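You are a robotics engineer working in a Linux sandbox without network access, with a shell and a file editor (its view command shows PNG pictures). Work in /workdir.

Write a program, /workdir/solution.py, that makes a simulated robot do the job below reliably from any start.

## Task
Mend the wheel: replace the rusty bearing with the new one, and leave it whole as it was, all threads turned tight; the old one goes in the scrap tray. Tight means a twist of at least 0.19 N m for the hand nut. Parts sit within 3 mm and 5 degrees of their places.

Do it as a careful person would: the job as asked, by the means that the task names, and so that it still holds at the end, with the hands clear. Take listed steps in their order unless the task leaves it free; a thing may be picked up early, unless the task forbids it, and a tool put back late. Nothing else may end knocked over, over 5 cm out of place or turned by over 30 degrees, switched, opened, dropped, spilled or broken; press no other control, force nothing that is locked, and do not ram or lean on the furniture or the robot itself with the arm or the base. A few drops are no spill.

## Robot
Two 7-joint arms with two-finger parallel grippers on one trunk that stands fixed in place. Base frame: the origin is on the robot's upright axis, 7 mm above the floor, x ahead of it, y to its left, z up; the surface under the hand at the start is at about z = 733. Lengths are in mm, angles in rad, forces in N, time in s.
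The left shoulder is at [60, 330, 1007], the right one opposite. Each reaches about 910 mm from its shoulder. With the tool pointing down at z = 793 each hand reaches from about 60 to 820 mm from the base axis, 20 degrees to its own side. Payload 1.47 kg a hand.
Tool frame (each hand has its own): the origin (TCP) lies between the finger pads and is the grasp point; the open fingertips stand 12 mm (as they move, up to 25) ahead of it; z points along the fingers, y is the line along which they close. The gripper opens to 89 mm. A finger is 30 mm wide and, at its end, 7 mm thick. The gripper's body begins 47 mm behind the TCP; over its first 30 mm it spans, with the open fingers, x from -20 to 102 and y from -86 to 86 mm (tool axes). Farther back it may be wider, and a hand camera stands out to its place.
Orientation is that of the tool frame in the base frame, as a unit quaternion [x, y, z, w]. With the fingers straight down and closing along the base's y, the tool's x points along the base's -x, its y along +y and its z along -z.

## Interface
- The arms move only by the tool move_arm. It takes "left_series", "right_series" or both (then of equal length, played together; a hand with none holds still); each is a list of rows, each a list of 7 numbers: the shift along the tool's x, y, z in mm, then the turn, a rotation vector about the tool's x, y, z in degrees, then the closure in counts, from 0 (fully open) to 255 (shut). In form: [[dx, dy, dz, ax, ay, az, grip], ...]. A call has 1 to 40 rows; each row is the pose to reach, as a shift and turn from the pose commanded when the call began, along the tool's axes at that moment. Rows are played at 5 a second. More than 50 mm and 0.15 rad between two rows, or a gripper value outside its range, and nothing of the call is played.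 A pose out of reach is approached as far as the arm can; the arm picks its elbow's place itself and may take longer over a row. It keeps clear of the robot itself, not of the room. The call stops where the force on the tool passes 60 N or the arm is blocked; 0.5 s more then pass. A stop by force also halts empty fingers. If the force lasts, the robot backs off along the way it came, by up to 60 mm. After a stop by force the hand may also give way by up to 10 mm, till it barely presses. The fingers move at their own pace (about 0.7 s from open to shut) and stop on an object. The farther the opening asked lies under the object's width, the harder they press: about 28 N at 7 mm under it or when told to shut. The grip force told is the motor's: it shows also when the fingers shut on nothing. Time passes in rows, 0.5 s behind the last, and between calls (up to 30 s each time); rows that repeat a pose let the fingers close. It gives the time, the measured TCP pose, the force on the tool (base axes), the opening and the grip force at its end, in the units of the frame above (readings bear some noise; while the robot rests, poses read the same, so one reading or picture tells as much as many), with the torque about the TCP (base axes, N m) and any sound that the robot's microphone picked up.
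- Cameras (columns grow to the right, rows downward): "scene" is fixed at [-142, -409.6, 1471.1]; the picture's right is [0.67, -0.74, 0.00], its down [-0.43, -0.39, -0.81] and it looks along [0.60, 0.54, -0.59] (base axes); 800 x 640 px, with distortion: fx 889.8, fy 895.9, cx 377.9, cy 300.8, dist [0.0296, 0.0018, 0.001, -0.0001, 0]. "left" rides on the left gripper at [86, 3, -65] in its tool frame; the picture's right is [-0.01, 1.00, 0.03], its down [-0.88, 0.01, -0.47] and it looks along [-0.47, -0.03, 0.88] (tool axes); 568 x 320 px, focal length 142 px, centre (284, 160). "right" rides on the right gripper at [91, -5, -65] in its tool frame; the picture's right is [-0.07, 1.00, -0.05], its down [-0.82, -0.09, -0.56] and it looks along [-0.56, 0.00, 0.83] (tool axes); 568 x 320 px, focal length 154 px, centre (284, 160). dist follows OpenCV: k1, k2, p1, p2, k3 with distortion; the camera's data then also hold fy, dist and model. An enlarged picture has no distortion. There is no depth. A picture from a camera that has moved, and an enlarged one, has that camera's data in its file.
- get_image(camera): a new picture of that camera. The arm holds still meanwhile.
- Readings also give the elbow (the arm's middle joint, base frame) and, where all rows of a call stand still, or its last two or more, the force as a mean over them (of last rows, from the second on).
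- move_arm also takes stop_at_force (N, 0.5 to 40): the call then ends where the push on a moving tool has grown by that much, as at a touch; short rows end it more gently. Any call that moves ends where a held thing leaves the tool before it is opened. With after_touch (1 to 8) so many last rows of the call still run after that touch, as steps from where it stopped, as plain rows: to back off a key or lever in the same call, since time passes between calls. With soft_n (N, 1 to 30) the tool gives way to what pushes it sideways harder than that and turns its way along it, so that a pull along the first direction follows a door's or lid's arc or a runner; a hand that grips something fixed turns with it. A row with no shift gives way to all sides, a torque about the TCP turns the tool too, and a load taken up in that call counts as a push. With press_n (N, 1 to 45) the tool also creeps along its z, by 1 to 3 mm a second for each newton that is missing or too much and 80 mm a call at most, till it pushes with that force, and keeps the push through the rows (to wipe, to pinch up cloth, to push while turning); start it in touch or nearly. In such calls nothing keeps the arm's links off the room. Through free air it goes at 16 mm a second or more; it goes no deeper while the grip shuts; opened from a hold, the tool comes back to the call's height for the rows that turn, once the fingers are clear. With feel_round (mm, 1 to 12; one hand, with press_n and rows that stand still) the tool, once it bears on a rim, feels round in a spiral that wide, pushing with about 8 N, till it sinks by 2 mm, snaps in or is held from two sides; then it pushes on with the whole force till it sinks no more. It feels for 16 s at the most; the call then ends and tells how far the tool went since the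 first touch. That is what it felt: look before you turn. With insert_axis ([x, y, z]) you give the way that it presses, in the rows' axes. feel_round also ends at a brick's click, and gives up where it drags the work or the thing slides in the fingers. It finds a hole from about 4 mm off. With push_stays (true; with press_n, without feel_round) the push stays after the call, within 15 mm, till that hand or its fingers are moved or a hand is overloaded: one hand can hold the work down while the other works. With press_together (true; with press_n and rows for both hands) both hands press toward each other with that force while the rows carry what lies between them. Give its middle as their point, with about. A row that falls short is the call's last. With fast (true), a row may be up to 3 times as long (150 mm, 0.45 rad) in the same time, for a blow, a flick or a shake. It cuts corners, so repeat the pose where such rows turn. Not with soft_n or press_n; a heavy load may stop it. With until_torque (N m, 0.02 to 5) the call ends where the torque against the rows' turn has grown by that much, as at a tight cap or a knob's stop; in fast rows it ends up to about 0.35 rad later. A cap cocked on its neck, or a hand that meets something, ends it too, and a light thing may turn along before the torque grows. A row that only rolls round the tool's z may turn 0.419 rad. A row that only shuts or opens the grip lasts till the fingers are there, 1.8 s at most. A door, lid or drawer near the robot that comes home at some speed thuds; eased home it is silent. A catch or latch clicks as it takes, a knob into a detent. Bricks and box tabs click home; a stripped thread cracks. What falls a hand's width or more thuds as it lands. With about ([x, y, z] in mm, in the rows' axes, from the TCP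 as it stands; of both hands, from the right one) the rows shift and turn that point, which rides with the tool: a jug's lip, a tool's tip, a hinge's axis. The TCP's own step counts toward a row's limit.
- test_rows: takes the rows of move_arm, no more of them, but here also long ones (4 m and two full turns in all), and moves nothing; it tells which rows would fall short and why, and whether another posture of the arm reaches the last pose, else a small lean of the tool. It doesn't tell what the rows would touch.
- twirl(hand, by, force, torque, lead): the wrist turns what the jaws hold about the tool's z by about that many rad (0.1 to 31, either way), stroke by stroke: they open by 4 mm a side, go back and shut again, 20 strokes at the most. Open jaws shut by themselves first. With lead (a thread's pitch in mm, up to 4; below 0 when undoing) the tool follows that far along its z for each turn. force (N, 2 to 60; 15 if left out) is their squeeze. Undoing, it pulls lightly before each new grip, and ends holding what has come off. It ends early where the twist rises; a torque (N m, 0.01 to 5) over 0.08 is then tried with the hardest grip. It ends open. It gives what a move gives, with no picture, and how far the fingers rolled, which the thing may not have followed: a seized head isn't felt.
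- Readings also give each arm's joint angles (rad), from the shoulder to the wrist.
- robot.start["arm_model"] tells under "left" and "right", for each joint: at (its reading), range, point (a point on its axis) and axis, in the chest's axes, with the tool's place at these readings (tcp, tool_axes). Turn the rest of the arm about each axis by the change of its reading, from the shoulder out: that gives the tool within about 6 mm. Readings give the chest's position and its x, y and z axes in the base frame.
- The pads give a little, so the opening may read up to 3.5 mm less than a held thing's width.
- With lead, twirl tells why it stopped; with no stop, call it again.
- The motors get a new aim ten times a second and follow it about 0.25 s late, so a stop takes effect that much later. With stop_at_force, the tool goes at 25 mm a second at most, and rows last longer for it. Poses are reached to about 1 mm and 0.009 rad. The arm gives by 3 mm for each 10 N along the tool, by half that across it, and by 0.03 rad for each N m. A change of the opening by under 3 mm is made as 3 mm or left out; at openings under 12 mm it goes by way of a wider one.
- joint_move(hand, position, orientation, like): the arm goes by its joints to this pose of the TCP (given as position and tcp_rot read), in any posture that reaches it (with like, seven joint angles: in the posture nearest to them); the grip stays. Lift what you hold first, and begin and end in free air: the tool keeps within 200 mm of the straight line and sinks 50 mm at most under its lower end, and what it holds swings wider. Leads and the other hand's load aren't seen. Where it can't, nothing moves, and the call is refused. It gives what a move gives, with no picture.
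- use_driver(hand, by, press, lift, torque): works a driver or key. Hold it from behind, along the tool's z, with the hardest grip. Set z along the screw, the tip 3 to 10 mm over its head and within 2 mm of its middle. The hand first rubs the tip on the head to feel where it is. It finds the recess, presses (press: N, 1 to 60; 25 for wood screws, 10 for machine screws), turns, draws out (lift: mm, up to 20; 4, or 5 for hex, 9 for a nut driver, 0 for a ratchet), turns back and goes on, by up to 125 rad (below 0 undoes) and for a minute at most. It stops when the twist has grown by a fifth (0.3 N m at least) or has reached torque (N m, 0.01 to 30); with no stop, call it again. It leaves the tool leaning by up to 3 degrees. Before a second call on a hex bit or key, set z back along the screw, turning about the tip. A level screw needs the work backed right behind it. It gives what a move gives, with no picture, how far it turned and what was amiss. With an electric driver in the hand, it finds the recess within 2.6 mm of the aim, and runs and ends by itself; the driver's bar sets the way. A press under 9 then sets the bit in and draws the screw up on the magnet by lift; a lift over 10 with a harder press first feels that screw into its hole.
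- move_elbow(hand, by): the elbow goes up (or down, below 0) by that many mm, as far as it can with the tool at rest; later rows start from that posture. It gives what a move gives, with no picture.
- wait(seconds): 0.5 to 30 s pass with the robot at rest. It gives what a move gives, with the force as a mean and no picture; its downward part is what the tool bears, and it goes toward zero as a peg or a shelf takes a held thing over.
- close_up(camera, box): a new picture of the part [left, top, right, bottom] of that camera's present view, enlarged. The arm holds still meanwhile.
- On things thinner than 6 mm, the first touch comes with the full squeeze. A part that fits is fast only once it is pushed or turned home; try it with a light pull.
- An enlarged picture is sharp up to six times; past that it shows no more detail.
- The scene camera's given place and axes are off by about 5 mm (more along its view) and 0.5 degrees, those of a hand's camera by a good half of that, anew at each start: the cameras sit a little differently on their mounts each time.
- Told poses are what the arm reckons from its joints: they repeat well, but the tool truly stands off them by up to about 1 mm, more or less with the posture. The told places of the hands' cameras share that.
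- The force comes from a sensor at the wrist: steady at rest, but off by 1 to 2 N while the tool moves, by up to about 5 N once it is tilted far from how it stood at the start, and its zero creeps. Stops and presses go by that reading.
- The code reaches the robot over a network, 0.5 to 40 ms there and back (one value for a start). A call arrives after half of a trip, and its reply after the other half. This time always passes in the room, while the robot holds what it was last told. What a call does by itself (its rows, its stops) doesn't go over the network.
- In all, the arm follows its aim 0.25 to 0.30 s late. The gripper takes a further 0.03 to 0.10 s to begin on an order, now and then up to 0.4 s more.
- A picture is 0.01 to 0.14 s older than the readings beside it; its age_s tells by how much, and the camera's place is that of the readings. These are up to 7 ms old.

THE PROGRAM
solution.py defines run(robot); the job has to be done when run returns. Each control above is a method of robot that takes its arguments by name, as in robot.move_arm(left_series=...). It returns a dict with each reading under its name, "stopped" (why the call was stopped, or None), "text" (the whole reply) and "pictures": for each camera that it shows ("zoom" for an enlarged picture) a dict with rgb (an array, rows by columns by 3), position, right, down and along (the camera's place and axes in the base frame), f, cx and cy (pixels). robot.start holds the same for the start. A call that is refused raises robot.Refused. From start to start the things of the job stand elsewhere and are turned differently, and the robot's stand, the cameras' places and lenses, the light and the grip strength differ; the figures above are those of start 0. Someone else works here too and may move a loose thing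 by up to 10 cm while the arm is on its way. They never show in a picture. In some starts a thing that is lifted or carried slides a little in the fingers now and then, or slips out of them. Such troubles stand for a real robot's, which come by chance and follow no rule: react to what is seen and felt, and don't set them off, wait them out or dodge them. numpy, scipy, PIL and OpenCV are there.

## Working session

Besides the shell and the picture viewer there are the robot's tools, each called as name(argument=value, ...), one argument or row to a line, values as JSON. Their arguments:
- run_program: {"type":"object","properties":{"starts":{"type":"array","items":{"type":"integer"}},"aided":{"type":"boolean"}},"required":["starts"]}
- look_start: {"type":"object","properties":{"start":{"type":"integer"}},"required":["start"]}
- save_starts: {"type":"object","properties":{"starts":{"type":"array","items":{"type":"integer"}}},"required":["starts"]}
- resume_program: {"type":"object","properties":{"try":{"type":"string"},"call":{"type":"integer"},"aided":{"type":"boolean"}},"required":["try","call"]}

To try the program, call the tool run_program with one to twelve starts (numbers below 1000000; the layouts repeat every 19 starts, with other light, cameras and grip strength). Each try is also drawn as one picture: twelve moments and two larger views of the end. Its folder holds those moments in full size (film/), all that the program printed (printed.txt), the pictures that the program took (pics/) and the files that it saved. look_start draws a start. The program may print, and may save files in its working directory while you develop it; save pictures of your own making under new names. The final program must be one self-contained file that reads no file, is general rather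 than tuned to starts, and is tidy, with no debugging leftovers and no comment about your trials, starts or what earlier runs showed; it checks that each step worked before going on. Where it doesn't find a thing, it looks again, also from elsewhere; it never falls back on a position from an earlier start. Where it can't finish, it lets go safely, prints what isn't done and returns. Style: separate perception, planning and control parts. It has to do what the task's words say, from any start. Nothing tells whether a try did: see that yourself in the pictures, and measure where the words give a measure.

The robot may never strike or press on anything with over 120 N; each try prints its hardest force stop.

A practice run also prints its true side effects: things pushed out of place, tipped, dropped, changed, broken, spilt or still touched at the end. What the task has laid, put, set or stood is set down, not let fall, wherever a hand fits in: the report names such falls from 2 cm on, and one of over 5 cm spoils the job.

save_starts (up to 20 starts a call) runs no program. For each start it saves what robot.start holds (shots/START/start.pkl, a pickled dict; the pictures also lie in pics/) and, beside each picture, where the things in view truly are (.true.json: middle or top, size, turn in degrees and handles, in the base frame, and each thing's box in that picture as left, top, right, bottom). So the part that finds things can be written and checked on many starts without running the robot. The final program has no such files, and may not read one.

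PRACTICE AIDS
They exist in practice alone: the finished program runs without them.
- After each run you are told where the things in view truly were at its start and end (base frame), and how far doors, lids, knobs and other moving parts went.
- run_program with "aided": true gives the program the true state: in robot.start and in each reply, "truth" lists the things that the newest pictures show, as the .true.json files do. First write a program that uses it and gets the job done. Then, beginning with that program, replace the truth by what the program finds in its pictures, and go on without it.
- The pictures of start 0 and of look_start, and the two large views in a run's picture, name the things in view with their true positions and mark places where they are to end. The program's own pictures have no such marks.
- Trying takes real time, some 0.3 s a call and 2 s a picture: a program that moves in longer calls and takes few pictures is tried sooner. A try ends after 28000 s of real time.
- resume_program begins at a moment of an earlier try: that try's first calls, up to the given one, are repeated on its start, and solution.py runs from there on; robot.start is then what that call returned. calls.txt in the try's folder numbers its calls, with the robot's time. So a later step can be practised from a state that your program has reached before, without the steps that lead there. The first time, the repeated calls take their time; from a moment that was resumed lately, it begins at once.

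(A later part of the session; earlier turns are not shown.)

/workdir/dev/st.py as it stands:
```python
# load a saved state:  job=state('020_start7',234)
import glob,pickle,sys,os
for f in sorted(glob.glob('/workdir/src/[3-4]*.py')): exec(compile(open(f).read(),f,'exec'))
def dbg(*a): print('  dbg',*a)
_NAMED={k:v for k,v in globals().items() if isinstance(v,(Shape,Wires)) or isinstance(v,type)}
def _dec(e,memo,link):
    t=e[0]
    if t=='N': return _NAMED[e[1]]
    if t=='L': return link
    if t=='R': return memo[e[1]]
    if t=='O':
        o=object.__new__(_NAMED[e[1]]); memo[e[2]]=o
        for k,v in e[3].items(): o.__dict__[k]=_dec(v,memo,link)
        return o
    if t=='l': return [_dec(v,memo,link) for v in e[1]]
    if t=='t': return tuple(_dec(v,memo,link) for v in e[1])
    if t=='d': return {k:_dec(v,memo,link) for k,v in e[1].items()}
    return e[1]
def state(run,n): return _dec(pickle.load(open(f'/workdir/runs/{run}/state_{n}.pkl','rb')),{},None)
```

```bash
cd /workdir; cat src/20_planning.py src/21_site.py
```

```text
# ======================================================================================
# Planning
# ======================================================================================

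@dataclass(frozen=True)
class Pose:
    """A tool pose. heading is the compass direction of the camera's side, and is not wrapped.

    tilt leans the fingers from straight down toward the heading; roll turns the tool about them.
    """
    p: np.ndarray
    heading: float
    tilt: float = 0.0
    roll: float = 0.0

    @property
    def frame(self):
        R = turn([0, 0, self.heading]) @ turn([0, -self.tilt, 0]) @ np.diag([1.0, -1, -1]) @ turn([0, 0, self.roll])
        return Frame(np.asarray(self.p, float), R)

    @staticmethod
    def of(frame, near=None):
        heading, roll = (near.heading, near.roll) if near else (0.0, 0.0)
        R = frame.R @ turn([0, 0, -roll])
        heading += wrap(bearing_of(R[:, 1]) + 90 - heading)
        return Pose(frame.p, heading, float(np.degrees(np.arctan2(R[2, 0], -R[2, 2]))), roll)

    def shifted(self, by):
        return replace(self, p=self.p + np.asarray(by, float))

    def backed(self, by):
        return self.shifted(-by * self.frame.R[:, 2])

    def at_height(self, z):
        return self.shifted((z - self.p[2]) * UP)

    def angle_to(self, other):
        return float(np.hypot(abs(other.heading - self.heading) + abs(other.roll - self.roll), other.tilt - self.tilt))

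    def steps_to(self, goal, step, swing):
        count = int(max(np.linalg.norm(goal.p - self.p) / step, self.angle_to(goal) / swing)) + 1
        ends = [np.array([*pose.p, pose.heading, pose.tilt, pose.roll]) for pose in (self, goal)]
        return [Pose(v[:3], *v[3:]) for v in np.linspace(*ends, count + 1)[1:]]


class Reach:
    """What one arm can reach, from the lengths of its links."""
    FOLDED, LEAST_BEND = 125.0, 55.0

    def __init__(self, start, name):
        model = start["arm_model"][name]
        joints = np.array(model["point"], float)
        self.shoulder = np.array(start["chest position"]) + joints[0]
        self.upper_arm, self.forearm = np.linalg.norm(joints[[3, 4]] - joints[[0, 3]], axis=1)
        hand, fingers = np.array(model["tcp"]) - joints[4], np.array(model["axis"][6])
        self.hand_length = abs(hand @ fingers)
        self.hand_offset = np.linalg.norm(np.cross(hand, fingers))

    def outward(self, point):
        """The heading at which the wrist's last joint is in the middle of its range."""
        return bearing_of(point - self.shoulder)

    def easy_heading(self, point, tilt):
        """A slanted tool is turned across the robot's front, as the arm lurches when its wrist is straight."""
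        return self.outward(point) - np.sign(self.shoulder[1]) * 1.5 * np.clip(tilt, 0, 42)

    def spare(self, pose):
        """By how much the arm could stretch, fold and straighten its wrist farther than this pose needs."""
        fingers = pose.frame.R[:, 2]
        wrist = pose.p - self.hand_length * fingers - self.shoulder
        span = np.hypot(wrist @ fingers, np.linalg.norm(np.cross(wrist, fingers)) - self.hand_offset)
        bend = np.linalg.norm(wrist - self.forearm * fingers) - self.upper_arm - self.hand_offset
        return min(self.upper_arm + self.forearm - span, span - self.FOLDED, bend - self.LEAST_BEND)

    def allows(self, pose, margin=2.0):
        """Whether the arm can come down to this pose from above."""
        most_swing = np.interp(pose.tilt, [0, 40, 60], [146, 38, 15])
        return (abs(pose.heading - self.easy_heading(pose.p, pose.tilt)) < most_swing
                and all(self.spare(pose.shifted(rise * UP)) > margin for rise in (0, 80)))


def upward(tilt):
    """The upward direction in the frame of a tool at this tilt."""
    return Pose(UP, 0, tilt).frame.R[2]


@dataclass(frozen=True)
class Hold:
    """How a part sits in the fingers, and what that grip is good for.

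    foot is the middle of its underside in the tool's frame, tilt the tool's tilt for setting it down,
    play by how much more than the part's width the fingers open, and sag how far it may have slid down.
    regrip lists the turns from this grip's heading at which there must be room for taking the part again.
    """
    use: str
    foot: np.ndarray
    tilt: float
    width: float
    play: float = 14.0
    sag: float = 9.0
    regrip: tuple = ()

    @staticmethod
    def by_tips(use, width, tips, tilt=0.0):
        """The hold that has the fingers' lowest point at this height over the part's underside."""
        return Hold(use, np.array([-15.0 * np.sign(tilt), 0, tip_reach(width)]) - tips * upward(tilt), tilt, width)

    def pose(self, spot, heading):
        return Pose(spot - Pose(spot, heading, self.tilt).frame.R @ self.foot, heading, self.tilt)


# Width, fingertip height and tilt of each grip. The lower bearing is taken aslant, so that the
# axle's tip passes in front of the palm. The last two leave the lower end free for the other hand.
GRIPS = {"cap": (26, 3.5, 0), "nut": (37, 3, 0), "washer": (51.5, -1, 0), "upper bearing": (43.7, 12.7, 0),
         "wheel": (49.6, 33, 0), "spacer": (28, 15.5, 0), "lower bearing": (43.7, -2, 40),
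         "bearing's body": (34.8, 11, 0), "cap's rim": (26, 13.5, 0)}
# Radius, lower end and upper end of the wall by which a fallen part can be gripped.
WALLS = {CAP: (13, 0, 16), NUT: (19, 0, 13), WASHER: (25.8, 0, 4), BEARING: (21.9, 0, 9), SPACER: (14, 0, 29.6),
         WHEEL: (24.8, 29, 52)}


def gripper_points(opening):
    """Points on the outside of the gripper, in its own frame."""
    half, tip = opening / 2, tip_reach(opening)
    rings = [((-15, -7, 0, 7, 15), (half, half + 7), (tip,)), ((-15, 0, 15), (half, half + 7), (tip - 12,)),
             ((-15, 15), (half, half + 13), (tip - 25, tip - 40)), ((-14, 14), (half + 25,), (tip - 48,)),
             ((-20, 20), (10, 35, 62 + 0.27 * opening), (-47, -77)), ((70, 90, 110), (7, 22), (-50, -80)),
             ((-70,), (10, 30), (-100,)), ((-45, 45), (8, 25), (-130, -180, -230)), ((-9, 0, 9), (2,), (-47,))]
    return np.array([(x, side * y, z) for ring in rings for x, y, z in itertools.product(*ring) for side in (-1, 1)])


@dataclass(eq=False)
class Part:
    """A part of the wheel, where it was last seen or put, and the grips and looks that have failed to find it."""
    name: str
    seen: Sighting
    missed: list = field(default_factory=list)
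    not_at: list = field(default_factory=list)
    awkward: bool = False

    @property
    def hull(self):
        return self.seen.frame.outer(self.seen.shape.hull * self.seen.scale)

    @property
    def radius(self):
        return flat_distance(self.hull, self.seen.middle).max()

    @property
    def height(self):
        return np.ptp(self.hull[:, 2])

    @property
    def foot(self):
        return np.array([*self.seen.middle[:2], self.hull[:, 2].min()])

    @property
    def flipped(self):
        return self.seen.axis[2] < 0 and self.seen.shape in (CAP, BEARING)

    def distrust(self, pose):
        return 10 * sum(np.trace(pose.frame.R @ other.frame.R.T) > 2.8 for other in self.missed)


class Obstacles:
    """What the hand must keep off. Posts are upright cylinders: x, y, top and radius."""
    LEAFLET_LEAN = np.radians(15)

    def __init__(self, site, but=None, near=None):
        def nearby(posts):
            posts = np.reshape(posts, (-1, 4))
            return posts if near is None else posts[flat_distance(posts, near) - posts[:, 3] < 160]

        self.foot, self.scale, self.leaflet = site.stack.frame.p, site.scale, site.bench.sides[-1]
        self.stack = built_up(tuple(site.mounted))
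        plate = site.on_axle(11) + lattice([side[0] for side in site.bench.sides[:2]], 42, 14) * site.scale
        rim = site.tray.frame.outer(np.clip(TRAY.points * 1.25, -0.5, 0.5) * site.tray.scale)
        axle = [(*site.on_axle(AXLE.height), 18)] if near is None or flat_distance(near, self.foot) > 32 else []
        self.known = nearby(axle + [(*point, 8) for point in plate] + [(*point, 3) for point in rim] + [
            (*(part.foot + part.height * UP), part.radius) for part in site.loose if part is not but])
        self.unknown = nearby([(*point[:2], site.bench.z + 34, 0) for point in site.clutter])

    @staticmethod
    def _gap_to_posts(points, posts):
        beside = flat_distance(points[:, None], posts) - posts[:, 3]
        return np.maximum(beside, points[:, 2:] - posts[:, 2]).min(initial=99)

    def gap(self, points):
        """The least gap between these points and the stack, the leaflet and the other known things."""
        offsets, (normal, distance) = points - self.foot, self.leaflet
        leaflet = (distance - offsets @ normal) * np.cos(self.LEAFLET_LEAN) + offsets[:, 2] * np.sin(self.LEAFLET_LEAN)
        return min(self._gap_to_posts(points, self.known), leaflet.min(), self.stack.gap(offsets / self.scale).min())

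    def doubt(self, points):
        """Grows from 0 to 10 as the points come near places that may be covered."""
        return 6 - np.clip(self._gap_to_posts(points, self.unknown), -8, 12) / 2


class Site:
    """All that is known of the bench: what is on the axle, what lies about, and where there is room."""

    def __init__(self, bench, stack):
        self.bench, self.stack = bench, stack
        self.mounted = {name: Part(name, self.seated(seat)) for name, seat in SEATS.items()}
        self.loose = []
        self.tray = None
        self.clutter = np.zeros((0, 3))

    @property
    def scale(self):
        return self.stack.scale

    @property
    def girth(self):
        return built_up(tuple(self.mounted)).radius * self.scale

    @property
    def tray_floor(self):
        return self.tray.frame.p - (TRAY_HEIGHT - TRAY_FLOOR) * UP

    def on_axle(self, height):
        return self.stack.frame.p + height * self.scale * UP

    def seated(self, seat):
        sighting = Sighting(seat.shape, upright(*self.on_axle(seat.foot)), self.scale)
        return sighting.turned([180 * seat.flipped, 0, 0])

    def surfaces(self, but):
        """The surfaces of the bench, the axle and all parts but one."""
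        parts = [part.seen for part in (*self.mounted.values(), *self.loose) if part is not but]
        return [quads(self.bench.cells[::6, ::6] - 2 * UP)] + [
            thing.frame.outer(faces * self.scale)
            for thing in (replace(self.stack, shape=AXLE), *parts) for faces in thing.shape.surfaces]

    def hold_for(self, use, on_bench):
        width, tips, tilt = GRIPS[use]
        return Hold.by_tips(use, width * self.scale, (max(tips, 0.4) if on_bench else tips) * self.scale, tilt)

    def depth_in_tray(self, points):
        return self.tray.scale / 2 - np.abs(self.tray.frame.inner(points)[..., :2]).max(axis=-1)

    def lies_in_tray(self, part):
        return self.depth_in_tray(part.foot) > 10 and part.foot[2] < self.tray_floor[2] + 8

    def stands_free(self, part):
        """Whether a part stands on one end on the open bench."""
        return (abs(part.seen.axis[2]) > 0.99 and abs(part.foot[2] - self.bench.z) < 3 and len(part.missed) < 2
                and not part.awkward and self.depth_in_tray(part.foot) < 0
                and flat_distance(part.foot, self.stack.frame.p) > max(self.girth, 50) + 30)

    def keep_clutter(self, points):
        """Note those of these covered places that no known thing accounts for."""
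        unknown = (flat_distance(points, self.stack.frame.p) > 55) & (self.depth_in_tray(points) < -14)
        for part in self.loose:
            unknown &= flat_distance(points, part.foot) > part.radius + 16
        self.clutter = points[unknown]

    def hiding_places(self):
        """Points near which a lost part may lie: unexplained patches, the stack, the tray and the parked wheel."""
        places, points = [], self.clutter
        while len(points):
            crowd = (flat_distance(points[:, None], points) < 20).sum(axis=1)
            if crowd.max() < 10:
                break
            places.append(points[crowd.argmax()] + 11 * UP)
            points = points[flat_distance(points, places[-1]) > 32]
        ring = unit(lattice(FLAT, 1, 1))
        places += list(self.on_axle(16) + 48 * ring)
        places += list(self.tray_floor + 11 * UP + 34 * ring[::2] @ self.tray.frame.R.T)
        places += [self.on_axle(height) for height in range(55, 156, 20)]
        if "wheel" in self.mounted:
            places += list(self.on_axle(99) + 48 * ring)
        for part in self.loose:
            if part.seen.shape is WHEEL:
                places += list(part.foot + 44 * UP + 48 * ring)
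        return places

    def best_pose(self, reach, hold, spot, headings=None, part=None):
        """The pose for a hold at a spot that leaves the hand the most room."""
        obstacles = Obstacles(self, part, spot)
        middle = reach.easy_heading(spot, hold.tilt)
        headings = middle + wrap(np.arange(0, 360, 10) if headings is None else headings - middle)
        shell = gripper_points(hold.width + hold.play)
        options = []
        for heading in headings:
            pose = hold.pose(spot, heading)
            poses = [pose] + [Pose(pose.p, middle + wrap(heading + swing - middle)) for swing in hold.regrip]
            if not all(map(reach.allows, poses)):
                continue
            way_down = np.vstack([each.frame.outer(shell) + rise * UP for each in poses for rise in (0, 25, 50)])
            room = min(obstacles.gap(way_down), 18)
            if room > 0:
                strain = max(abs(each.heading - middle) for each in poses) / (30 if hold.tilt > 30 else 65)
                options.append((room - strain - obstacles.doubt(way_down) - (part.distrust(pose) if part else 0), pose))
        if not options:
            raise Trouble("there is no room for the hand")
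        return max(options, key=lambda option: option[0])[1]

    def has_room(self, reach, hold, spot, headings=None, part=None):
        try:
            self.best_pose(reach, hold, spot, headings, part)
        except Trouble:
            return False
        return True

    def viewpoints(self, reach, part):
        """Three poses from which the hand's camera sees a part past the stack, from sides well apart."""
        obstacles, middle = Obstacles(self), part.seen.middle
        marks = (part.hull[::7] - self.stack.frame.p) / self.scale
        options = []
        for swing, ahead, aside in itertools.product((-100, -50, 0, 50, 100), (-90, -30, 20), (-70, 0, 70)):
            heading = reach.outward(middle) + swing
            pose = Pose(middle + turn(heading * UP) @ [ahead, aside, 75], heading, 10)
            while obstacles.gap(pose.frame.outer(gripper_points(FULL_OPENING))) < 15 and pose.p[2] < self.bench.z + 230:
                pose = pose.shifted(10 * UP)
            if flat_distance(pose.p, self.stack.frame.p) < 130:
                pose = pose.at_height(max(pose.p[2], self.bench.z + 180))
            eye = pose.frame.outer([88, 0, -65])
            if reach.spare(pose) > 5 and pose.p[2] < self.bench.z + 230:
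                shown = obstacles.stack.shows(marks, (eye - self.stack.frame.p) / self.scale).mean()
                cost = abs(swing) / 1500 + (aside != 0) * (ahead + 100) / 400
                options.append((shown - cost, unit(eye - middle), pose))
        if not options:
            raise Trouble(f"the {part.name} lies out of reach")
        chosen = []
        for _ in range(3):
            chosen.append(max(options, key=lambda option: option[0] + min(
                [0.6] + [np.linalg.norm(option[1] - other[1]) for other in chosen])))
        return sorted((option[2] for option in chosen), key=lambda pose: pose.heading)

    def free_spot(self, radius, users, reserved=()):
        """A roomy place on the bench that suits all these pairs of arm and hold. reserved are posts to be kept free."""
        spots = self.bench.cells[::4, ::4].reshape(-1, 3)
        spots = spots[(self.bench.depth_inside(spots) > max(55, radius + 5)) & (self.depth_in_tray(spots) < 0)]
        obstacles = Obstacles(self)
        posts = np.vstack([obstacles.known, obstacles.unknown, (*self.on_axle(0), self.girth), *reserved])
        room = (flat_distance(spots[:, None], posts) - posts[:, 3]).min(axis=1) - radius
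        merit = np.minimum(room, 38) + 0.15 * np.minimum(self.bench.depth_inside(spots) - radius, 80)
        order = np.argsort(0.04 * flat_distance(spots, self.stack.frame.p) - merit)
        for spot in spots[order[room[order] > 3]]:
            if (all(reach.allows(hold.pose(spot, reach.easy_heading(spot, hold.tilt)), 12) for reach, hold in users)
                    and all(self.has_room(*user, spot) for user in users)):
                return spot
        raise Trouble("there is no free place on the bench")

    def tray_spot(self, reach, hold):
        """The place nearest the tray's middle at which this arm can set a bearing down, or None."""
        shifts = sorted(lattice(self.tray.frame.R.T[:2], 20, 10), key=np.linalg.norm)
        return next((spot for spot in self.tray_floor + shifts if self.has_room(reach, hold, spot)), None)

    def way_out(self, pose, shell):
        """The pose near this one to which a tool with these outer points gets, and from which it rises, most freely."""
        obstacles, points = Obstacles(self, near=pose.p), pose.frame.outer(shell)

        def room(way):
            shifts = [share * way for share in (0.2, 0.4, 0.7)] + [way + rise * UP for rise in (0, 20, 40, 60)]
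            return sum(np.sqrt(np.clip(obstacles.gap(points + shift), 0, 9)) for shift in shifts) + way[2] / 40

        ways = [40 * unit(aside + rise * UP) for aside in unit(lattice(FLAT, 1, 1)) for rise in (0.1, 1, 4)]
        return pose.shifted(max(ways, key=room))

    def _clear_height(self, obstacles, pose, shell):
        """How high a tool with these outer points must be to pass over all things at this place."""
        points = pose.at_height(0).frame.outer(shell)
        for height in self.bench.z + 58 - points[:, 2].min() + np.arange(0, 300, 3.0):
            if all(obstacles.gap(points + (height + rise) * UP) > 12 for rise in (0, 30, 60)):
                return height
        raise Trouble("there is no clear way")

    def route(self, start, goal, shell):
        """Poses that lead up from start, in an arch over all things and down to goal."""
        if flat_distance(start.p, goal.p) < 8 and start.angle_to(goal) < 8:
            return [goal]
        obstacles, poses = Obstacles(self), [start] + start.steps_to(goal, 15, 10)
        heights = ndimage.maximum_filter1d([self._clear_height(obstacles, pose, shell) for pose in poses], 5)
        heights[[0, -1]] = np.maximum(heights[[0, -1]], [start.p[2], goal.p[2]])
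        corners = [0]
        while corners[-1] < len(poses) - 1:
            last = corners[-1]
            ahead = range(len(poses) - 1, last, -1)
            corners.append(max(ahead, key=lambda i: round((heights[i] - heights[last]) / (i - last), 1)))
        return [poses[i].at_height(heights[i]) for i in corners] + [goal]


class Rescue:
    """Grips for a part that lies in any way, each with the tilt at which it is then set down.

    A part that is let go with less than most_lean is taken to right itself.
    """
    TILTS = (-20, 0, 22, 45, 60)
    LEAST_TILT, MOST_TILT = -22.0, 52.0
    PLAY = 9.0
    WAY_IN = ((30, 75), (30, 50), (30, 25), (30, 0), (15, 0), (0, 0))  # back along the fingers, and up

    def __init__(self, site, reach, part, most_lean):
        self.site, self.reach, self.part, self.seen, self.most_lean = site, reach, part, part.seen, most_lean
        self.obstacles = Obstacles(site, part, part.seen.middle)
        self.hull = part.hull - part.seen.middle
        radius, low, high = np.array(WALLS[self.seen.shape]) * site.scale
        self.diameter = 2 * radius
        self.wall = self.seen.frame.outer(np.linspace(low, high, 20)[:, None] * UP) - self.seen.middle
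        self.wall_length = high - low

    def best(self):
        """The pose for gripping, and the hold."""
        attitudes = [(Pose(self.seen.middle, heading, tilt), width)
                     for heading, width in self._ways() for tilt in self.TILTS]
        options = [option for attitude, width in attitudes if self.reach.allows(attitude.backed(20), 8)
                   for option in self._grips(attitude, width)]
        if not options:
            raise Trouble(f"the fingers cannot get at the {self.part.name}")
        return max(options, key=lambda option: option[0])[1:]

    def _ways(self):
        """Headings at which the pads meet the part's wall or else its ends, with its width there."""
        middle = self.reach.outward(self.seen.middle)
        along, upright_share = bearing_of(self.seen.axis), abs(self.seen.axis[2])
        swings = range(0, 360, 20) if upright_share > 0.95 else (0, 12, -12, 180, 168, 192)
        ways = [(along + swing, self.diameter) for swing in swings]
        if upright_share < 0.6:
            ways += [(along + swing, self.seen.shape.height * self.seen.scale) for swing in (-90, 90)]
        return [(middle + wrap(heading - middle), width) for heading, width in ways]

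    def _grips(self, attitude, width):
        R = attitude.frame.R
        opening = np.ptp(self.hull @ R[:, 1]) + self.PLAY if self.seen.shape is not WHEEL else width + self.PLAY
        shell = np.vstack([gripper_points(opening), gripper_points(width)[:20]])
        for aside in (-12, -8, -4, 0, 4, 8, 12):
            for depth in np.arange(14, -10, -2.0) - 18 * (self.seen.shape is WHEEL):
                middle = np.array([aside, 0, tip_reach(width) - depth])
                pose = attitude.shifted(-R @ middle)
                points, bite = pose.frame.outer(shell), self._bite(R, middle, width)
                floor = self.site.tray_floor[2] if self.site.depth_in_tray(pose.p) > 0 else self.site.bench.z
                if bite < 2.5 or points[:, 2].min() < floor + 1 or self._meets_part(points[:-20]):
                    continue
                way_in = np.vstack([points - back * R[:, 2] + rise * UP for back, rise in self.WAY_IN])
                room = self.obstacles.gap(way_in)
                if room > 0.5:
                    hold, gain = self._hold(attitude, middle, width, opening)
                    cost = self.obstacles.doubt(points) / 2 + abs(attitude.tilt) / 20 + self.part.distrust(pose)
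                    yield 1.5 * min(bite, 8) + 2 * min(room, 4) + gain - cost, pose, hold

    def _meets_part(self, points):
        return self.seen.shape.gap(self.seen.frame.inner(points) / self.seen.scale).min() < 1.5

    def _bite(self, R, middle, width):
        """How much of the part lies between the pads."""
        def depth_in_pad(points):
            return np.minimum(15 - np.abs(points[..., 0]), tip_reach(width) - points[..., 2])

        if width != self.diameter:
            return depth_in_pad(middle) + 4
        between = np.clip(depth_in_pad(middle + self.wall @ R) / min(2.5, self.wall_length / 4), 0, 1)
        return self.wall_length * between.mean()

    def _hold(self, attitude, middle, width, opening):
        """The hold that sets the part down as nearly upright as can be, and what that is worth."""
        R, shape = attitude.frame.R, self.seen.shape
        ends = [self.seen.axis @ R] + [-self.seen.axis @ R] * bool(shape is not CAP or self.seen.axis[2] < -0.5)
        upright_at = min((np.degrees(np.arctan2(end[0], -end[2])) for end in ends), key=lambda tilt: abs(tilt - 15))
        tilt = np.clip(upright_at, self.LEAST_TILT, self.MOST_TILT)
        rights = width == self.diameter and abs(tilt - upright_at) < self.most_lean
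        tilt = tilt if rights else attitude.tilt
        up = upward(tilt)
        underside = (self.hull @ R @ up).min()
        fall = max(underside - ((gripper_points(width) - middle) @ up).min(), 0)
        regrip = () if rights else (bearing_of(self.seen.axis) - attitude.heading,)
        hold = Hold("rescue", middle + (underside - fall) * up, tilt, width, opening - width, regrip=regrip)
        return hold, rights * (16 - abs(tilt - upright_at) / 6) - fall
```

```bash
cd /workdir; cat src/40_job.py | sed -n 1,420p
```

```text
# ======================================================================================
# The job
# ======================================================================================

class Crew:
    """Both hands at the bench: getting about, and finding out where things are."""
    LOOKOUTS = ((-130, 200, 300), (-20, 215, 270), (-220, 150, 240))

    def __init__(self, robot):
        self.link = Link(robot)
        self.hands = [Hand(self.link, name) for name in ("left", "right")]
        self.site = self.worker = None
        self.surveys = 0
        self.missing = []
        self.tray_checked = False

    def other(self, hand):
        return self.hands[hand is self.hands[0]]

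    @staticmethod
    def spare(hand, spot):
        return hand.reach.spare(Pose(spot + 130 * UP, 0)) - 8

    def hand_for(self, spot, preferred):
        if self.spare(preferred, spot) > 0:
            return preferred
        return max(self.hands, key=lambda hand: self.spare(hand, spot))

    def rest_pose(self, hand):
        spot = np.array([300.0, hand.side * 480, self.site.bench.z + 310])
        return Pose(spot, hand.reach.outward(spot))

    def unwind(self, hand):
        """Bring an arm back into its first posture, from well above the bench."""
        with contextlib.suppress(Trouble):
            self.rest(hand)
        with contextlib.suppress(Trouble):
            if hand.pose.p[2] > self.site.bench.z + 150:
                hand.unwind()

    def rest(self, hand):
        pose = self.rest_pose(hand)
        if np.linalg.norm(hand.pose.p - pose.p) > 10:
            hand.travel(*self.site.route(hand.pose, pose, hand.shell))

    def go(self, hand, goal):
        """Bring a hand to a pose, with the other one out of the way."""
        self.rest(self.other(hand))
        if hand.twisted and not hand.part:
            self.unwind(hand)
        hand.travel(*self.site.route(hand.pose, goal, hand.shell), step=30 if hand.part else 45)
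        hand.check_hold()

    def look_out(self, foot, offset):
        """Put both hands where their cameras overlook the bench, and return what they see."""
        for hand in sorted(self.hands, key=lambda hand: hand.side * hand.pose.p[1]):
            spot = foot + np.multiply(offset, [1, hand.side, 1])
            pose = Pose(spot, hand.reach.outward(spot), 40)
            hand.set_opening(FULL_OPENING)
            if self.site:
                while Obstacles(self.site).gap(pose.frame.outer(hand.shell)) < 25:
                    pose = pose.shifted(-10 * self.site.bench.sides[-1][0])
                hand.travel(*self.site.route(hand.pose, pose, hand.shell))
            else:
                hand.travel(pose)
        return [hand.camera.look() for hand in self.hands]

    def survey(self):
        """Find the wheel, the bench and the tray."""
        cameras = [hand.camera for hand in self.hands]
        views = [camera.look() for camera in (*cameras, Camera(self.link, "scene"))]
        foot = spot_wheel(views)
        self.surveys += 1
        views = self.look_out(foot, self.LOOKOUTS[0 if self.surveys % 2 else 2]) + views
        for camera, *own in zip(cameras, views, views[2:]):
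            camera.mount = mount_from_fingers(camera.finger_views())
            for view in own:
                view.frame = view.told @ camera.mount
        close = [camera.close_up(foot + 90 * UP, 100, view) for camera, view in zip(cameras, views)]
        guesses = [Sighting(WHOLE_STACK, upright(*foot), scale) for scale in (0.9, 0.95, 1.0)]
        stack = scan(close, guesses, lattice(np.eye(3), 30, 3), 1.6)[0]
        stack = refine(close, stack, np.eye(3), resize=True, reaches=(4, 2.5, 1.5, 1.2))
        dbg("far", stack.frame.p, stack.scale, stack.score)
        if stack.score < 0.4:
            raise Trouble("the wheel is not to be seen")
        site = Site(Bench(views, stack.frame.p), stack)
        self.map_bench(site, views)
        self.site, self.worker = site, max(self.hands, key=lambda hand: self.spare(hand, foot))

    def map_bench(self, site, views):
        cells = site.bench.cells[::2, ::2]
        covered = site.bench.covered(views, site.girth)[::2, ::2]
        likely = (ndimage.uniform_filter(covered * 1.0, 22) > 0.2) & (flat_distance(cells, site.stack.frame.p) > 90)
        if not likely.any():
            raise Trouble("the tray is not to be seen")
        tray = spot_tray(views, cells[likely] + TRAY_HEIGHT * UP)
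        if not site.tray or scan(views, [site.tray], lattice(FLAT, 6, 2), 2.2)[0].score < 0.6 * tray.score:
            site.tray = tray
        for part in list(site.loose):
            if covered[flat_distance(cells, part.foot) < part.radius].mean() < 0.15:
                self.note_missing(part)
        site.keep_clutter(cells[covered])
        dbg("map", site.tray.frame.p, site.tray.scale, site.tray.score, [(round(bearing_of(n)), d) for n, d in site.bench.sides])

    def gauge(self):
        """Feel the bench's height, fit the stack and the working camera to each other, then the other camera."""
        site, hand = self.site, self.worker
        hold = Hold.by_tips("feel", 30, 0)
        pose = site.best_pose(hand.reach, hold, site.free_spot(40, [(hand.reach, hold)]))
        hand.set_opening(30)
        self.go(hand, pose.shifted(58 * UP))
        rise = hand.touch_down(pose, doubt=8)
        dbg("bench", site.bench.z, rise)
        if rise > 8:
            site.clutter = np.vstack([site.clutter, pose.at_height(site.bench.z).p])
            raise Trouble("something lies where the bench seemed bare")
        views = []
        for swing in (-110, 110, 0):
            self.hover_over_axle(swing)
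            views.append(hand.camera.close_up(site.on_axle(100), 70))
        stack = refine(views, site.stack, np.eye(3), resize=True, reaches=(3, 1.8))
        stack = replace(stack, frame=upright(*stack.frame.p[:2], site.bench.z + rise))
        hand.camera.mount, site.stack = mount_from_stack(hand.camera.finger_views(), views, stack, hand.camera.mount)
        dbg("stack", site.stack.frame.p, site.stack.scale, site.stack.score)
        site.bench.foot[2] += rise
        site.tray = replace(site.tray, frame=site.tray.frame.shifted(rise * UP))
        for name, part in site.mounted.items():
            part.seen = site.seated(SEATS[name])
        self.look_out(site.bench.foot, self.LOOKOUTS[0])
        camera = self.other(hand).camera
        views = [camera.close_up(site.on_axle(90), 100)]
        camera.mount = mount_from_stack(camera.finger_views(), views, site.stack, camera.mount)[0]
        dbg("helper", scored(views, site.stack).score, camera.mount.p, Rotation.from_matrix(camera.mount.R).as_rotvec(degrees=True))

    def hover_over_axle(self, swing=0.0):
        spot = self.site.on_axle(0) + 185 * UP
        self.worker.set_opening(FULL_OPENING)
        self.go(self.worker, Pose(spot, self.worker.reach.outward(spot) + swing))

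    def note_missing(self, part):
        if part in self.site.loose:
            self.site.loose.remove(part)
        self.missing.append(part)

    def refute(self, part):
        part.not_at.append(part.seen.middle)
        self.note_missing(part)
        raise Trouble(f"the {part.name} is not where it seemed to be")

    def passes_for(self, part, found, view):
        """Whether a find has the part's colour and is not some other part."""
        site = self.site
        alike = [other.seen.middle for other in (*site.loose, *site.mounted.values())
                 if other is not part and other.seen.shape is found.shape]
        warm = found.shape in (CAP, SPACER) or part.name == "rusty bearing"
        return ((found.warmth(view) > RUSTY) == warm and found.middle[2] > site.bench.z - 2
                and all(np.linalg.norm(middle - found.middle) > 12 for middle in alike))

    def finds(self, part, wides):
        """The best fit of a part at each place where it may lie, and how many times as good as a chance fit that is."""
        site, shape, surfaces = self.site, part.seen.shape, self.site.surfaces(part)
        places = sorted(site.hiding_places(), key=lambda place: flat_distance(place, part.seen.middle) - place[2] / 10)
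        on_bench = [part.seen.middle] + [place for place in places if place[2] < site.bench.z + 13.5]
        for standing, place in [(True, place) for place in on_bench] + [(False, place) for place in places]:
            views = [hand.camera.close_up(place, shape.radius + 32, wide)
                     for hand, wide in zip(self.hands, wides) if wide.sees(place)]
            for view in views if standing else views[1:]:
                if standing:
                    found = find_standing([view], shape, site.scale, np.array([*place[:2], site.bench.z]), 30)
                else:
                    found = find_fallen([each.expect(surfaces) for each in views], shape, site.scale, place, 24, 4)
                dbg("  cand", standing, place, found.middle, found.axis, round(found.score, 2), round(found.warmth(view), 2))
                if self.passes_for(part, found, view):
                    refuted = sum(np.linalg.norm(found.middle - spot) < 15 for spot in part.not_at)
                    yield found, found.score / (0.28 if standing else 0.17) * 0.6 ** refuted

    def search(self, part):
        """Look for a part from one lookout after the other, until it is found."""
        site, best, best_merit = self.site, None, 1.1
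        for offset in self.LOOKOUTS:
            wides = self.look_out(site.bench.foot, offset)
            self.map_bench(site, wides)
            for found, merit in self.finds(part, wides):
                if merit > best_merit:
                    best, best_merit = found, merit
                if merit > 2.1:
                    break
            if best_merit > 1.7:
                break
        if not best:
            raise Trouble(f"the {part.name} is not to be seen")
        dbg("found", part.name, best.middle, best.axis, best.score)
        part.seen, part.missed = best, []
        self.missing.remove(part)
        site.loose.append(part)
        site.keep_clutter(site.clutter)

    def look_at_seat(self, name):
        """See the topmost part on the axle from above. Returns its fit and the view."""
        site, part = self.site, self.site.mounted[name]
        self.hover_over_axle()
        seated = site.seated(SEATS[name])
        view = self.worker.camera.close_up(seated.middle + 4 * UP, seated.shape.radius + 16)
        found = find_on_axle(view, site.stack, name, site.mounted)
        off = found.frame.p - site.on_axle(SEATS[name].foot)
        dbg("seat", name, off, "lean", round(found.lean, 1), round(found.score, 2), "warmth", round(found.warmth(view), 2))
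        if found.score < 0.45:
            self.note_missing(site.mounted.pop(name))
            raise Trouble(f"the {part.name} is not on the axle")
        part.seen = replace(seated, frame=seated.frame.shifted(off))
        part.seen = part.seen.turned(bearing_of(found.frame.R[:, 0]) * UP)
        return found, view

    def look_under_nut(self):
        """See how far the washer is off the axle's line. Each of two views tells the share that lies across it."""
        site, hand, shares = self.site, self.worker, []
        seat = site.on_axle(SEATS["washer"].foot)
        for swing in (0, -90 * hand.side):
            self.hover_over_axle(swing)
            found = find_on_axle(hand.camera.close_up(seat + 4 * UP, 36), site.stack, "washer", site.mounted)
            shares.append((found.frame.p - seat) @ hand.tool.R[:, 1])
        dbg("under nut", np.array(shares))
        return np.hypot(*shares)

    def look_at_standing(self, hand, part, hold):
        """Hover over a loose part and see just where it stands. Returns whether it stands the expected way up."""
        site, flipped = self.site, part.flipped
        spot = np.array([*part.foot[:2], site.tray_floor[2] if site.lies_in_tray(part) else site.bench.z])
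        pose = site.best_pose(hand.reach, hold, spot, part=part)
        hand.set_opening(hold.width + 30)
        self.go(hand, pose.at_height(spot[2] + max(part.height + 50, 82)))
        view = hand.camera.close_up(spot + part.height / 2 * UP, part.radius + 20)
        found = find_standing([view], part.seen.shape, site.scale, spot, 16)
        dbg("standing", part.name, found.middle, found.middle - part.seen.middle, found.axis[2], round(found.score, 2), "warmth", round(found.warmth(view), 2))
        if found.score < 0.3:
            self.refute(part)
        part.seen, part.awkward = found, found.score < (0.8 if found.shape is CAP else 0.52)
        return part.flipped == flipped and not part.awkward

    def look_at_fallen(self, hand, part):
        """See from several sides just how a part lies."""
        site, middle, views = self.site, part.seen.middle, []
        hand.set_opening(FULL_OPENING)
        for pose in site.viewpoints(hand.reach, part):
            self.go(hand, pose)
            views.append(hand.camera.close_up(middle, part.seen.shape.radius + 22).expect(site.surfaces(part)))
        found = find_fallen(views, part.seen.shape, site.scale, middle, 15, 9)
        dbg("fallen", part.name, found.middle, found.middle - middle, found.axis, round(found.score, 2), len(views))
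        if found.score < 0.24:
            self.refute(part)
        part.seen = found

    def look_at_tray(self):
        """Make sure of the tray's place from above."""
        site, hand = self.site, self.hand_for(self.site.tray_floor, self.worker)
        heading = hand.reach.outward(site.tray.frame.p)
        hand.set_opening(FULL_OPENING)
        self.go(hand, Pose(site.tray.frame.p + turn(heading * UP) @ [-60, 0, 155], heading, 10))
        view = hand.camera.look()
        places = site.tray.frame.p + lattice(FLAT, 120, 4)
        tray = spot_tray([view], places[flat_distance(places, site.stack.frame.p) > 90])
        dbg("tray", tray.frame.p, tray.frame.p - site.tray.frame.p, tray.scale, tray.score)
        if tray.score < 0.4:
            self.map_bench(site, self.look_out(site.bench.foot, self.LOOKOUTS[0]))
            raise Trouble("the tray is not to be seen")
        site.tray = refine([view], tray, FLAT, [UP], resize=True, reaches=(4, 2))
        site.keep_clutter(site.clutter)
        self.tray_checked = True


class Job(Crew):
    """The repair, as a series of steps that each start from what is known by then.

    wanted tells which part belongs in each seat, fast how many seats, from the bottom, are done with,
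    driven which part was last pressed or screwed home, and tries how often the topmost was checked.
    """
    STEPS, SETBACKS = 150, 25
    PUSH_FITS = {"wheel": 38, "upper bearing": 27, "cap": 0}  # the opening at which the fingertips bear on each

    def __init__(self, robot):
        super().__init__(robot)
        self.new = self.rusty = None
        self.wanted = {}
        self.fast = self.tries = self.rescues = 0
        self.driven = None

    @property
    def scrapped(self):
        return self.rusty in self.site.loose and self.site.lies_in_tray(self.rusty)

    # ---- on the bench ----

    def pick_up(self, hand, part, use):
        """Pick up a part that stands on the bench, with the grip for this use if there is room for that."""
        site = self.site
        hold = site.hold_for(use, on_bench=True)
        if site.has_room(hand.reach, hold, part.foot, None, part) and not self.look_at_standing(hand, part, hold):
            return
        headings = bearing_of(part.seen.frame.R[:, 0]) + np.arange(22.5, 360, 45) if use == "nut" else None
        if not site.has_room(hand.reach, hold, part.foot, headings, part):
            part.awkward = True
            return
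        pose = site.best_pose(hand.reach, hold, part.foot, headings, part)
        hand.set_opening(hold.width + hold.play)
        hand.travel(pose.at_height(hand.pose.p[2]), pose.at_height(part.foot[2] + max(part.height, 20) + 34), step=20)
        part.missed.append(pose)
        hand.take(part, hold, pose, from_bench=GRIPS[use][1] < 2)
        part.missed, part.not_at, self.rescues = [], [], 0
        site.loose.remove(part)
        hand.lift(30)

    def rescue(self, part):
        """Pick up a part that has fallen or lies awkwardly. The hands take turns at trying."""
        site = self.site
        if len(part.missed) > 4:
            self.refute(part)
        self.rescues += 1
        hand = self.hand_for(part.foot, self.worker if self.rescues % 3 else self.other(self.worker))
        self.look_at_fallen(hand, part)
        if site.stands_free(part):
            return
        pose, hold = Rescue(site, hand.reach, part, most_lean=40 if self.rescues % 2 else 26).best()
        dbg("rescue", pose, hold)
        part.missed.append(pose)
        hand.set_opening(hold.width + hold.play)
        self.go(hand, pose.backed(30))
        hand.take(part, hold, pose)
        part.missed, part.not_at, part.awkward = [], [], False
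        site.loose.remove(part)
        on_axle = flat_distance(part.foot, site.stack.frame.p) < 12
        hand.travel(pose.at_height(site.bench.z + 200) if on_axle else site.way_out(pose, hand.shell), stop_at_force=25)

    def set_down(self, hand, spot):
        part, pose = hand.part, self.site.best_pose(hand.reach, hand.hold, spot)
        self.site.clutter = np.vstack([self.site.clutter, spot])
        self.go(hand, pose.shifted(40 * UP))
        dbg("set down", part.name, spot, pose.heading)
        if all(hand.touch_down(pose) > hand.hold.sag for _ in range(2)):
            hand.hold = replace(hand.hold, sag=hand.tool.p[2] - pose.p[2] + 3)
            raise Trouble(f"the {part.name} met something on its way down")
        hand.let_go()
        hand.lift(50, step=15)
        if part.seen.lean < 42:
            part.seen = part.seen.turned(unit(np.cross(part.seen.axis * part.seen.axis[2], UP)) * part.seen.lean)
        part.seen = replace(part.seen, frame=part.seen.frame.shifted(spot - part.foot))
        self.site.loose.append(part)
        self.site.keep_clutter(self.site.clutter)

    def park(self, hand):
        """Set the held part down where the hand that needs it next can take it."""
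        site, part, reserved = self.site, hand.part, []
        if "wheel" in site.mounted and self.rusty is None:
            user = self.worker.reach, site.hold_for("wheel", on_bench=True)
            reserved = [(*site.free_spot(site.girth, [user]), site.girth)]
        use = next((name for name, wanted in self.wanted.items() if wanted is part), "bearing's body")
        taker = self.hand_for(site.tray_floor, hand) if part is self.rusty else self.worker
        users = [(hand.reach, hand.hold), (taker.reach, site.hold_for(use, on_bench=True))]
        self.set_down(hand, site.free_spot(part.seen.shape.radius * site.scale, users, reserved))

    def scrap(self, hand):
        site, hold = self.site, hand.hold
        spot = site.tray_spot(hand.reach, hold) if self.tray_checked else None
        if spot is None:
            return self.park(hand)
        self.tray_checked = False
        self.set_down(hand, spot)
        self.look_at_standing(hand, self.rusty, hold)

    def turn_over(self, giver):
        """Pass a part from hand to hand, which leaves it the other way up."""
        site, taker, part = self.site, self.other(giver), giver.part
        place, across = np.array([400.0, 0, site.bench.z + 260]), np.array([0.0, giver.side, 0])
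        while site.bench.depth_inside(place) < 100 and place[0] < min(site.stack.frame.p[0] - 120, 540):
            place[0] += 10
        self.go(giver, Pose(place + 60 * across, -90 * giver.side))
        giver.travel(Pose(place + 25 * across, -90 * giver.side, 90, 45))
        if part.seen.shape is CAP:
            hold = Hold.by_tips("cap", giver.hold.width, 9.5 * site.scale)
        else:
            hold = site.hold_for("bearing's body" if part.flipped else "upper bearing", on_bench=False)
        facing = Pose(place, -90 * taker.side, 90, 45)
        middle = facing.frame.R @ (hold.foot - [0, 0, part.height / 2])
        pose = replace(facing, p=replace(part.seen, frame=giver.tool @ giver.carried).middle - middle)
        taker.set_opening(FULL_OPENING)
        taker.travel(pose.shifted(-120 * across), pose.shifted(-30 * across))
        giver.check_hold()
        dbg("offered", offered(giver, taker))
        taker.set_opening(hold.width + hold.play)
        if taker.move(pose, stop_at_force=8):
            raise Trouble("the hands met")
        taker.close_on(hold.width)
        giver.let_go()
        taker.note_hold(part, hold)
        self.part_hands()

    def part_hands(self):
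        """Draw back the hands that face each other, and let their fingers point down again."""
        for hand in sorted(self.hands, key=lambda hand: hand.part is not None):
            if hand.pose.tilt > 65 or hand.pose.roll:
                back = hand.pose.shifted([0, (10 if hand.part else 100) * hand.side, 0])
                hand.travel(back, step=20)
                hand.travel(Pose(back.p, hand.reach.outward(back.p)) if hand.part else self.rest_pose(hand))
            if hand.part:
                hand.part.seen = replace(hand.part.seen, frame=hand.tool @ hand.carried)

    # ---- at the axle ----

    def take_from_seat(self, name, swing=0.0):
        """Grip the topmost part on the axle, with the wrist swung about that far round; the nut by its flats."""
        site, hand, part = self.site, self.worker, self.site.mounted[name]
        hold = site.hold_for(name, on_bench=False)
        heading = hand.reach.easy_heading(part.foot, hold.tilt) + swing + (0, 15, -15)[len(part.missed) % 3]
        if name == "nut":
            heading = hand.middle_heading + swing
            heading += wrap(bearing_of(part.seen.frame.R[:, 0]) + 22.5 - heading, 45)
        pose = hold.pose(part.foot, heading)
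        hand.set_opening(hold.width + hold.play)
        hand.travel(pose.at_height(hand.pose.p[2]), pose.at_height(part.foot[2] + part.height + 34), step=20)
        part.missed.append(pose)
        hand.take(part, hold, pose)
```

```bash
cd /workdir; cat src/40_job.py | sed -n 421,700p; cat dev/fb.py; ls runs/032_start116 | head -50
```

```text
    def lift_off(self, name):
        site, hand = self.site, self.worker
        way = site.on_axle(AXLE.height)[2] + 8 - hand.tool.outer(hand.hold.foot)[2]
        if SEATS[name].shape in (BEARING, SPACER):
            hand.work_free(way)
        else:
            hand.lift(way, step=3 if name == "cap" else 8)
        site.mounted.pop(name).missed = []

    def take_off(self, name):
        hand, part = self.worker, self.site.mounted[name]
        found, view = self.look_at_seat(name)
        if name == "lower bearing" or name == "upper bearing" and found.warmth(view) > RUSTY:
            self.rusty, self.wanted[name], part.name = part, self.new, "rusty bearing"
        self.take_from_seat(name, -hand.STROKE / 2 * (name == "nut"))
        if name == "nut":
            hand.unscrew()
        self.lift_off(name)

    def look_in_hand(self, hand):
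        """Make sure that the held part is still as it was gripped, and allow for its having slid straight down."""
        guess = replace(hand.part.seen, frame=hand.tool @ hand.carried)
        kept, slid = find_in_hand(hand.camera.close_up(guess.middle, guess.shape.radius + 12), guess)
        lean = np.degrees(np.arccos(min(slid.axis @ guess.axis, 1)))
        dbg("held", hand.part.name, round(kept.score, 2), round(slid.score, 2), (slid.middle - guess.middle) @ hand.tool.R, round(lean, 1))
        if slid.score > kept.score + 0.15:
            sunk = guess.middle[2] - slid.middle[2]
            if flat_distance(slid.middle, guess.middle) > 2.5 or lean > 5 or sunk > 6:
                raise Trouble(f"the {hand.part.name} has slid in the fingers")
            hand.hold = replace(hand.hold, foot=hand.hold.foot - max(sunk, 0) * upward(hand.hold.tilt))

    def put_on(self, name):
        """Lower the held part along the axle until it bears."""
        site, hand, seat = self.site, self.worker, SEATS[name]
        over = site.on_axle(AXLE.height) + 8 * UP
        self.go(hand, hand.hold.pose(over, hand.reach.easy_heading(over, hand.hold.tilt)))
        if name == "nut":
            hand.travel(hand.hold.pose(over, hand.middle_heading + hand.STROKE / 2))
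        hand.hold = replace(hand.hold, use="again")
        self.look_in_hand(hand)
        site.mounted[name], self.driven, self.tries, self.link.snaps = hand.part, None, 0, 0
        first_touch = hand.hold.pose(site.on_axle(seat.foot + (11 if name == "nut" else 0)), hand.pose.heading)
        for attempt in range(5):
            if attempt:
                hand.feel_in()
            rise = hand.touch_down(hand.pose.at_height(first_touch.p[2]), force=5)
            dbg("put on", name, rise)
            if rise < 4:
                return self.drive_home(name)
        self.lift_off(name)
        raise Trouble(f"the {hand.part.name} does not go down to its seat")

    def drive_home(self, name):
        site, hand = self.site, self.worker
        home = hand.hold.pose(site.on_axle(SEATS[name].foot), hand.pose.heading)
        self.driven = None
        if name == "nut":
            hand.screw_on(home)
        elif name in self.PUSH_FITS:
            hand.press(30, home.p[2] - 1)
        self.driven = name if name != "cap" or self.link.snaps else None
        hand.let_go()
        hand.lift(site.bench.z + 185 - hand.pose.p[2], step=15)

    def slacken_nut(self):
        self.take_from_seat("nut", -Hand.STROKE / 2)
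        self.driven = None
        self.worker.turn_back()
        self.worker.let_go()
        self.worker.lift(30)

    def centre_washer(self):
        """Shut the fingers on the washer from two sides, about the axle."""
        site, hand = self.site, self.worker
        for swing in (90, 0):
            site.mounted["washer"].seen = site.seated(SEATS["washer"])
            self.take_from_seat("washer", swing)
            hand.let_go()
            hand.lift(12)

    def press_from_above(self, name, depth):
        """Press a push fit home with the fingertips, by this depth at most."""
        hand, part = self.worker, self.site.mounted[name]
        width = self.PUSH_FITS[name] * self.site.scale
        pose = Hold.by_tips("press", width, part.height).pose(part.foot, hand.pose.heading)
        hand.set_opening(width)
        hand.travel(pose.at_height(max(hand.pose.p[2], pose.p[2] + 8)), pose.shifted(8 * UP), step=20, dwell=3)
        hand.touch_down(pose, force=5)
        hand.press(48, hand.tool.p[2] - depth)
        self.driven = name if name != "cap" or self.link.snaps else None
        hand.lift(10)

    def make_fast(self, name):
        """Check the topmost part, and see to it if it does not sit as it should."""
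        site = self.site
        found = self.look_at_seat(name)[0]
        off, cocked = found.frame.p - site.on_axle(SEATS[name].foot), name == "wheel" and found.lean > 1.5
        self.tries += 1
        if name == "nut":
            if self.driven != name:
                self.take_from_seat(name, Hand.STROKE / 2)
                return self.drive_home(name)
            if off[2] > 3:
                self.fast, self.tries = self.fast - 1, 0
                self.take_off(name)
                return self.park(self.worker)
            if self.tries < 5 and self.look_under_nut() > 1.7:
                self.slacken_nut()
                return self.centre_washer()
        elif name == "washer":
            if np.linalg.norm(off) > 1.2 and self.tries < 3:
                return self.centre_washer()
        elif off[2] > 5:
            self.take_from_seat(name)
            return self.lift_off(name)
        elif name in self.PUSH_FITS and (off[2] > 1.3 or cocked or self.driven != name) and self.tries < 3:
            return self.press_from_above(name, 5 if cocked or name == "cap" else off[2] - 0.3)
        self.fast, self.tries = len(site.mounted), 0

    # ---- the order of work ----

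    def fetch(self, part, name):
        """Take up a part from the bench with a grip that suits what comes next; name is its seat, if any."""
        by_top = "cap's rim" if part.seen.shape is CAP else "upper bearing" if part.flipped else "bearing's body"
        if name is None:
            self.pick_up(self.hand_for(part.foot, self.hand_for(self.site.tray_floor, self.worker)), part, by_top)
        elif part.flipped != SEATS[name].flipped:
            self.pick_up(self.hand_for(part.foot, self.other(self.worker)), part, by_top)
        else:
            self.pick_up(self.hand_for(part.foot, self.worker), part, name)

    def deliver(self, hand, name):
        """Bring the held part to where it belongs now; name is the seat that is to be filled next."""
        part, use = hand.part, hand.hold.use
        if use == "rescue":
            self.park(hand)
        elif part is self.rusty:
            self.scrap(hand)
        elif not self.scrapped or part is not self.wanted.get(name):
            self.park(hand)
        elif part.flipped != SEATS[name].flipped:
            self.turn_over(hand)
        elif hand is self.worker and use == name:
            self.put_on(name)
        else:
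            self.park(hand)

    def step(self):
        """Do the next thing that is to be done. Returns whether there was one."""
        site = self.site
        if site is None:
            self.survey()
            self.new = Part("new bearing", self.site.seated(SEATS["lower bearing"]))
            self.missing.append(self.new)
            return True
        top, empty = ([None] + list(SEATS) + [None])[len(site.mounted):][:2]
        holder = next((hand for hand in self.hands if hand.part), None)
        strays = [part for part in site.loose if not (site.stands_free(part) or part is self.rusty and self.scrapped)]
        if holder:
            self.deliver(holder, empty)
        elif not self.wanted:
            self.gauge()
            self.wanted = dict(site.mounted)
        elif self.missing:
            self.search(self.missing[0])
        elif strays:
            self.rescue(strays[0])
        elif not self.tray_checked:
            self.look_at_tray()
        elif self.rusty is None or self.rusty in site.mounted.values():
            self.fast, self.driven, self.tries = len(site.mounted) - 1, None, 0
            self.take_off(top)
        elif not self.scrapped:
            self.fetch(self.rusty, None)
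        elif self.fast < len(site.mounted):
            self.make_fast(top)
        elif empty:
            self.fetch(self.wanted[empty], empty)
        else:
            return False
        return True

    def recover(self):
        """After a setback: note what has been lost, and get the hands into free air."""
        site = self.site
        self.link.call("wait", seconds=1.5)
        for hand in self.hands:
            part, beside_axle = hand.part, flat_distance(hand.pose.p, site.stack.frame.p) > 15
            if part in site.mounted.values():
                if hand.has_hold:
                    hand.move(hand.pose.shifted(-AXLE.height * UP), stop_at_force=4)
                hand.let_go()
            elif part and not hand.has_hold:
                hand.let_go()
                self.note_missing(part)
            elif not part and hand.closure == hand.SHUT:
                hand.grip(hand.opening + 10)
            if hand.pose.p[2] < site.bench.z + 185:
                with contextlib.suppress(Trouble):
                    hand.move(hand.pose.backed(30) if beside_axle else hand.pose.shifted(30 * UP), stop_at_force=15)
        self.part_hands()
        for hand in self.hands:
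            if hand.hampered:
                self.unwind(hand)

    def withdraw(self):
        """Put down whatever is still held, and take the hands away from the work."""
        for hand in self.hands:
            with contextlib.suppress(Trouble):
                if hand.part:
                    self.park(hand)
            with contextlib.suppress(Trouble):
                if hand.part:
                    hand.move(hand.pose.at_height(self.site.bench.z), stop_at_force=4)
                    hand.let_go()
                self.rest(hand)

    def left_undone(self):
        if self.site is None:
            return ["nothing has been done, as the wheel and the tray were not found"]
        return (["the rusty bearing is not in the scrap tray"] * (not self.scrapped)
                + ["the new bearing is not in the wheel"] * (self.new not in self.site.mounted.values())
                + [f"the {name} is not fast in its place" for name in list(SEATS)[self.fast:] if self.wanted]
                + ["the cap has not snapped home"] * (self.fast == len(SEATS) and self.driven != "cap"))

    def work(self):
        setbacks, upset = 0, False
        for _ in range(self.STEPS):
            try:
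                if upset and self.site:
                    self.recover()
                upset = False
                if setbacks >= self.SETBACKS or not self.step():
                    break
            except Exception as trouble:  # whatever has gone wrong, the hands must end up safe
                dbg("TROUBLE", trouble, "" if isinstance(trouble, Trouble) else __import__("traceback").format_exc())
                print(f"Setback: {trouble}")
                setbacks, upset = setbacks + 1, True
        if self.site:
            self.withdraw()
        undone = self.left_undone()
        print("Not done: " + "; ".join(undone) + "." if undone else "The wheel is mended.")


def run(robot):
    Job(robot).work()
exec(open('/workdir/dev/lib.py').read()); exec(open('/workdir/dev/st.py').read())
def cases(runs):
    for r in runs:
        R=Run(r); sts=sorted(int(f.split('_')[-1][:-4]) for f in glob.glob(R.d+'state_*.pkl'))
        for l in open(R.d+'log.txt'):
            m=re.match(r'#(\d+) fallen ([a-z ]+) \[',l)
            if not m: continue
            n=int(m[1]); s0=max(s for s in sts if s<n); j=state(r,s0); part=next(p for p in j.site.loose if p.name==m[2])
            ks=[k for k in sorted(R.by) if s0<k<=n][1::2]
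            yield r,n,j,part,[R.view(k).expect(j.site.surfaces(part)) for k in ks]
calls.txt
film
film.png
log.txt
pics
printed.txt
solution.py
state_0.pkl
state_147.pkl
state_153.pkl
state_161.pkl
state_166.pkl
state_17.pkl
state_176.pkl
state_184.pkl
state_186.pkl
state_195.pkl
state_209.pkl
state_226.pkl
state_229.pkl
state_234.pkl
state_242.pkl
state_254.pkl
state_265.pkl
state_276.pkl
state_287.pkl
state_298.pkl
state_309.pkl
state_320.pkl
state_331.pkl
state_342.pkl
state_353.pkl
state_364.pkl
state_375.pkl
state_386.pkl
state_397.pkl
state_408.pkl
state_419.pkl
state_43.pkl
state_430.pkl
state_441.pkl
state_452.pkl
state_463.pkl
state_474.pkl
state_485.pkl
state_496.pkl
state_71.pkl
state_74.pkl
state_82.pkl
state_87.pkl
```

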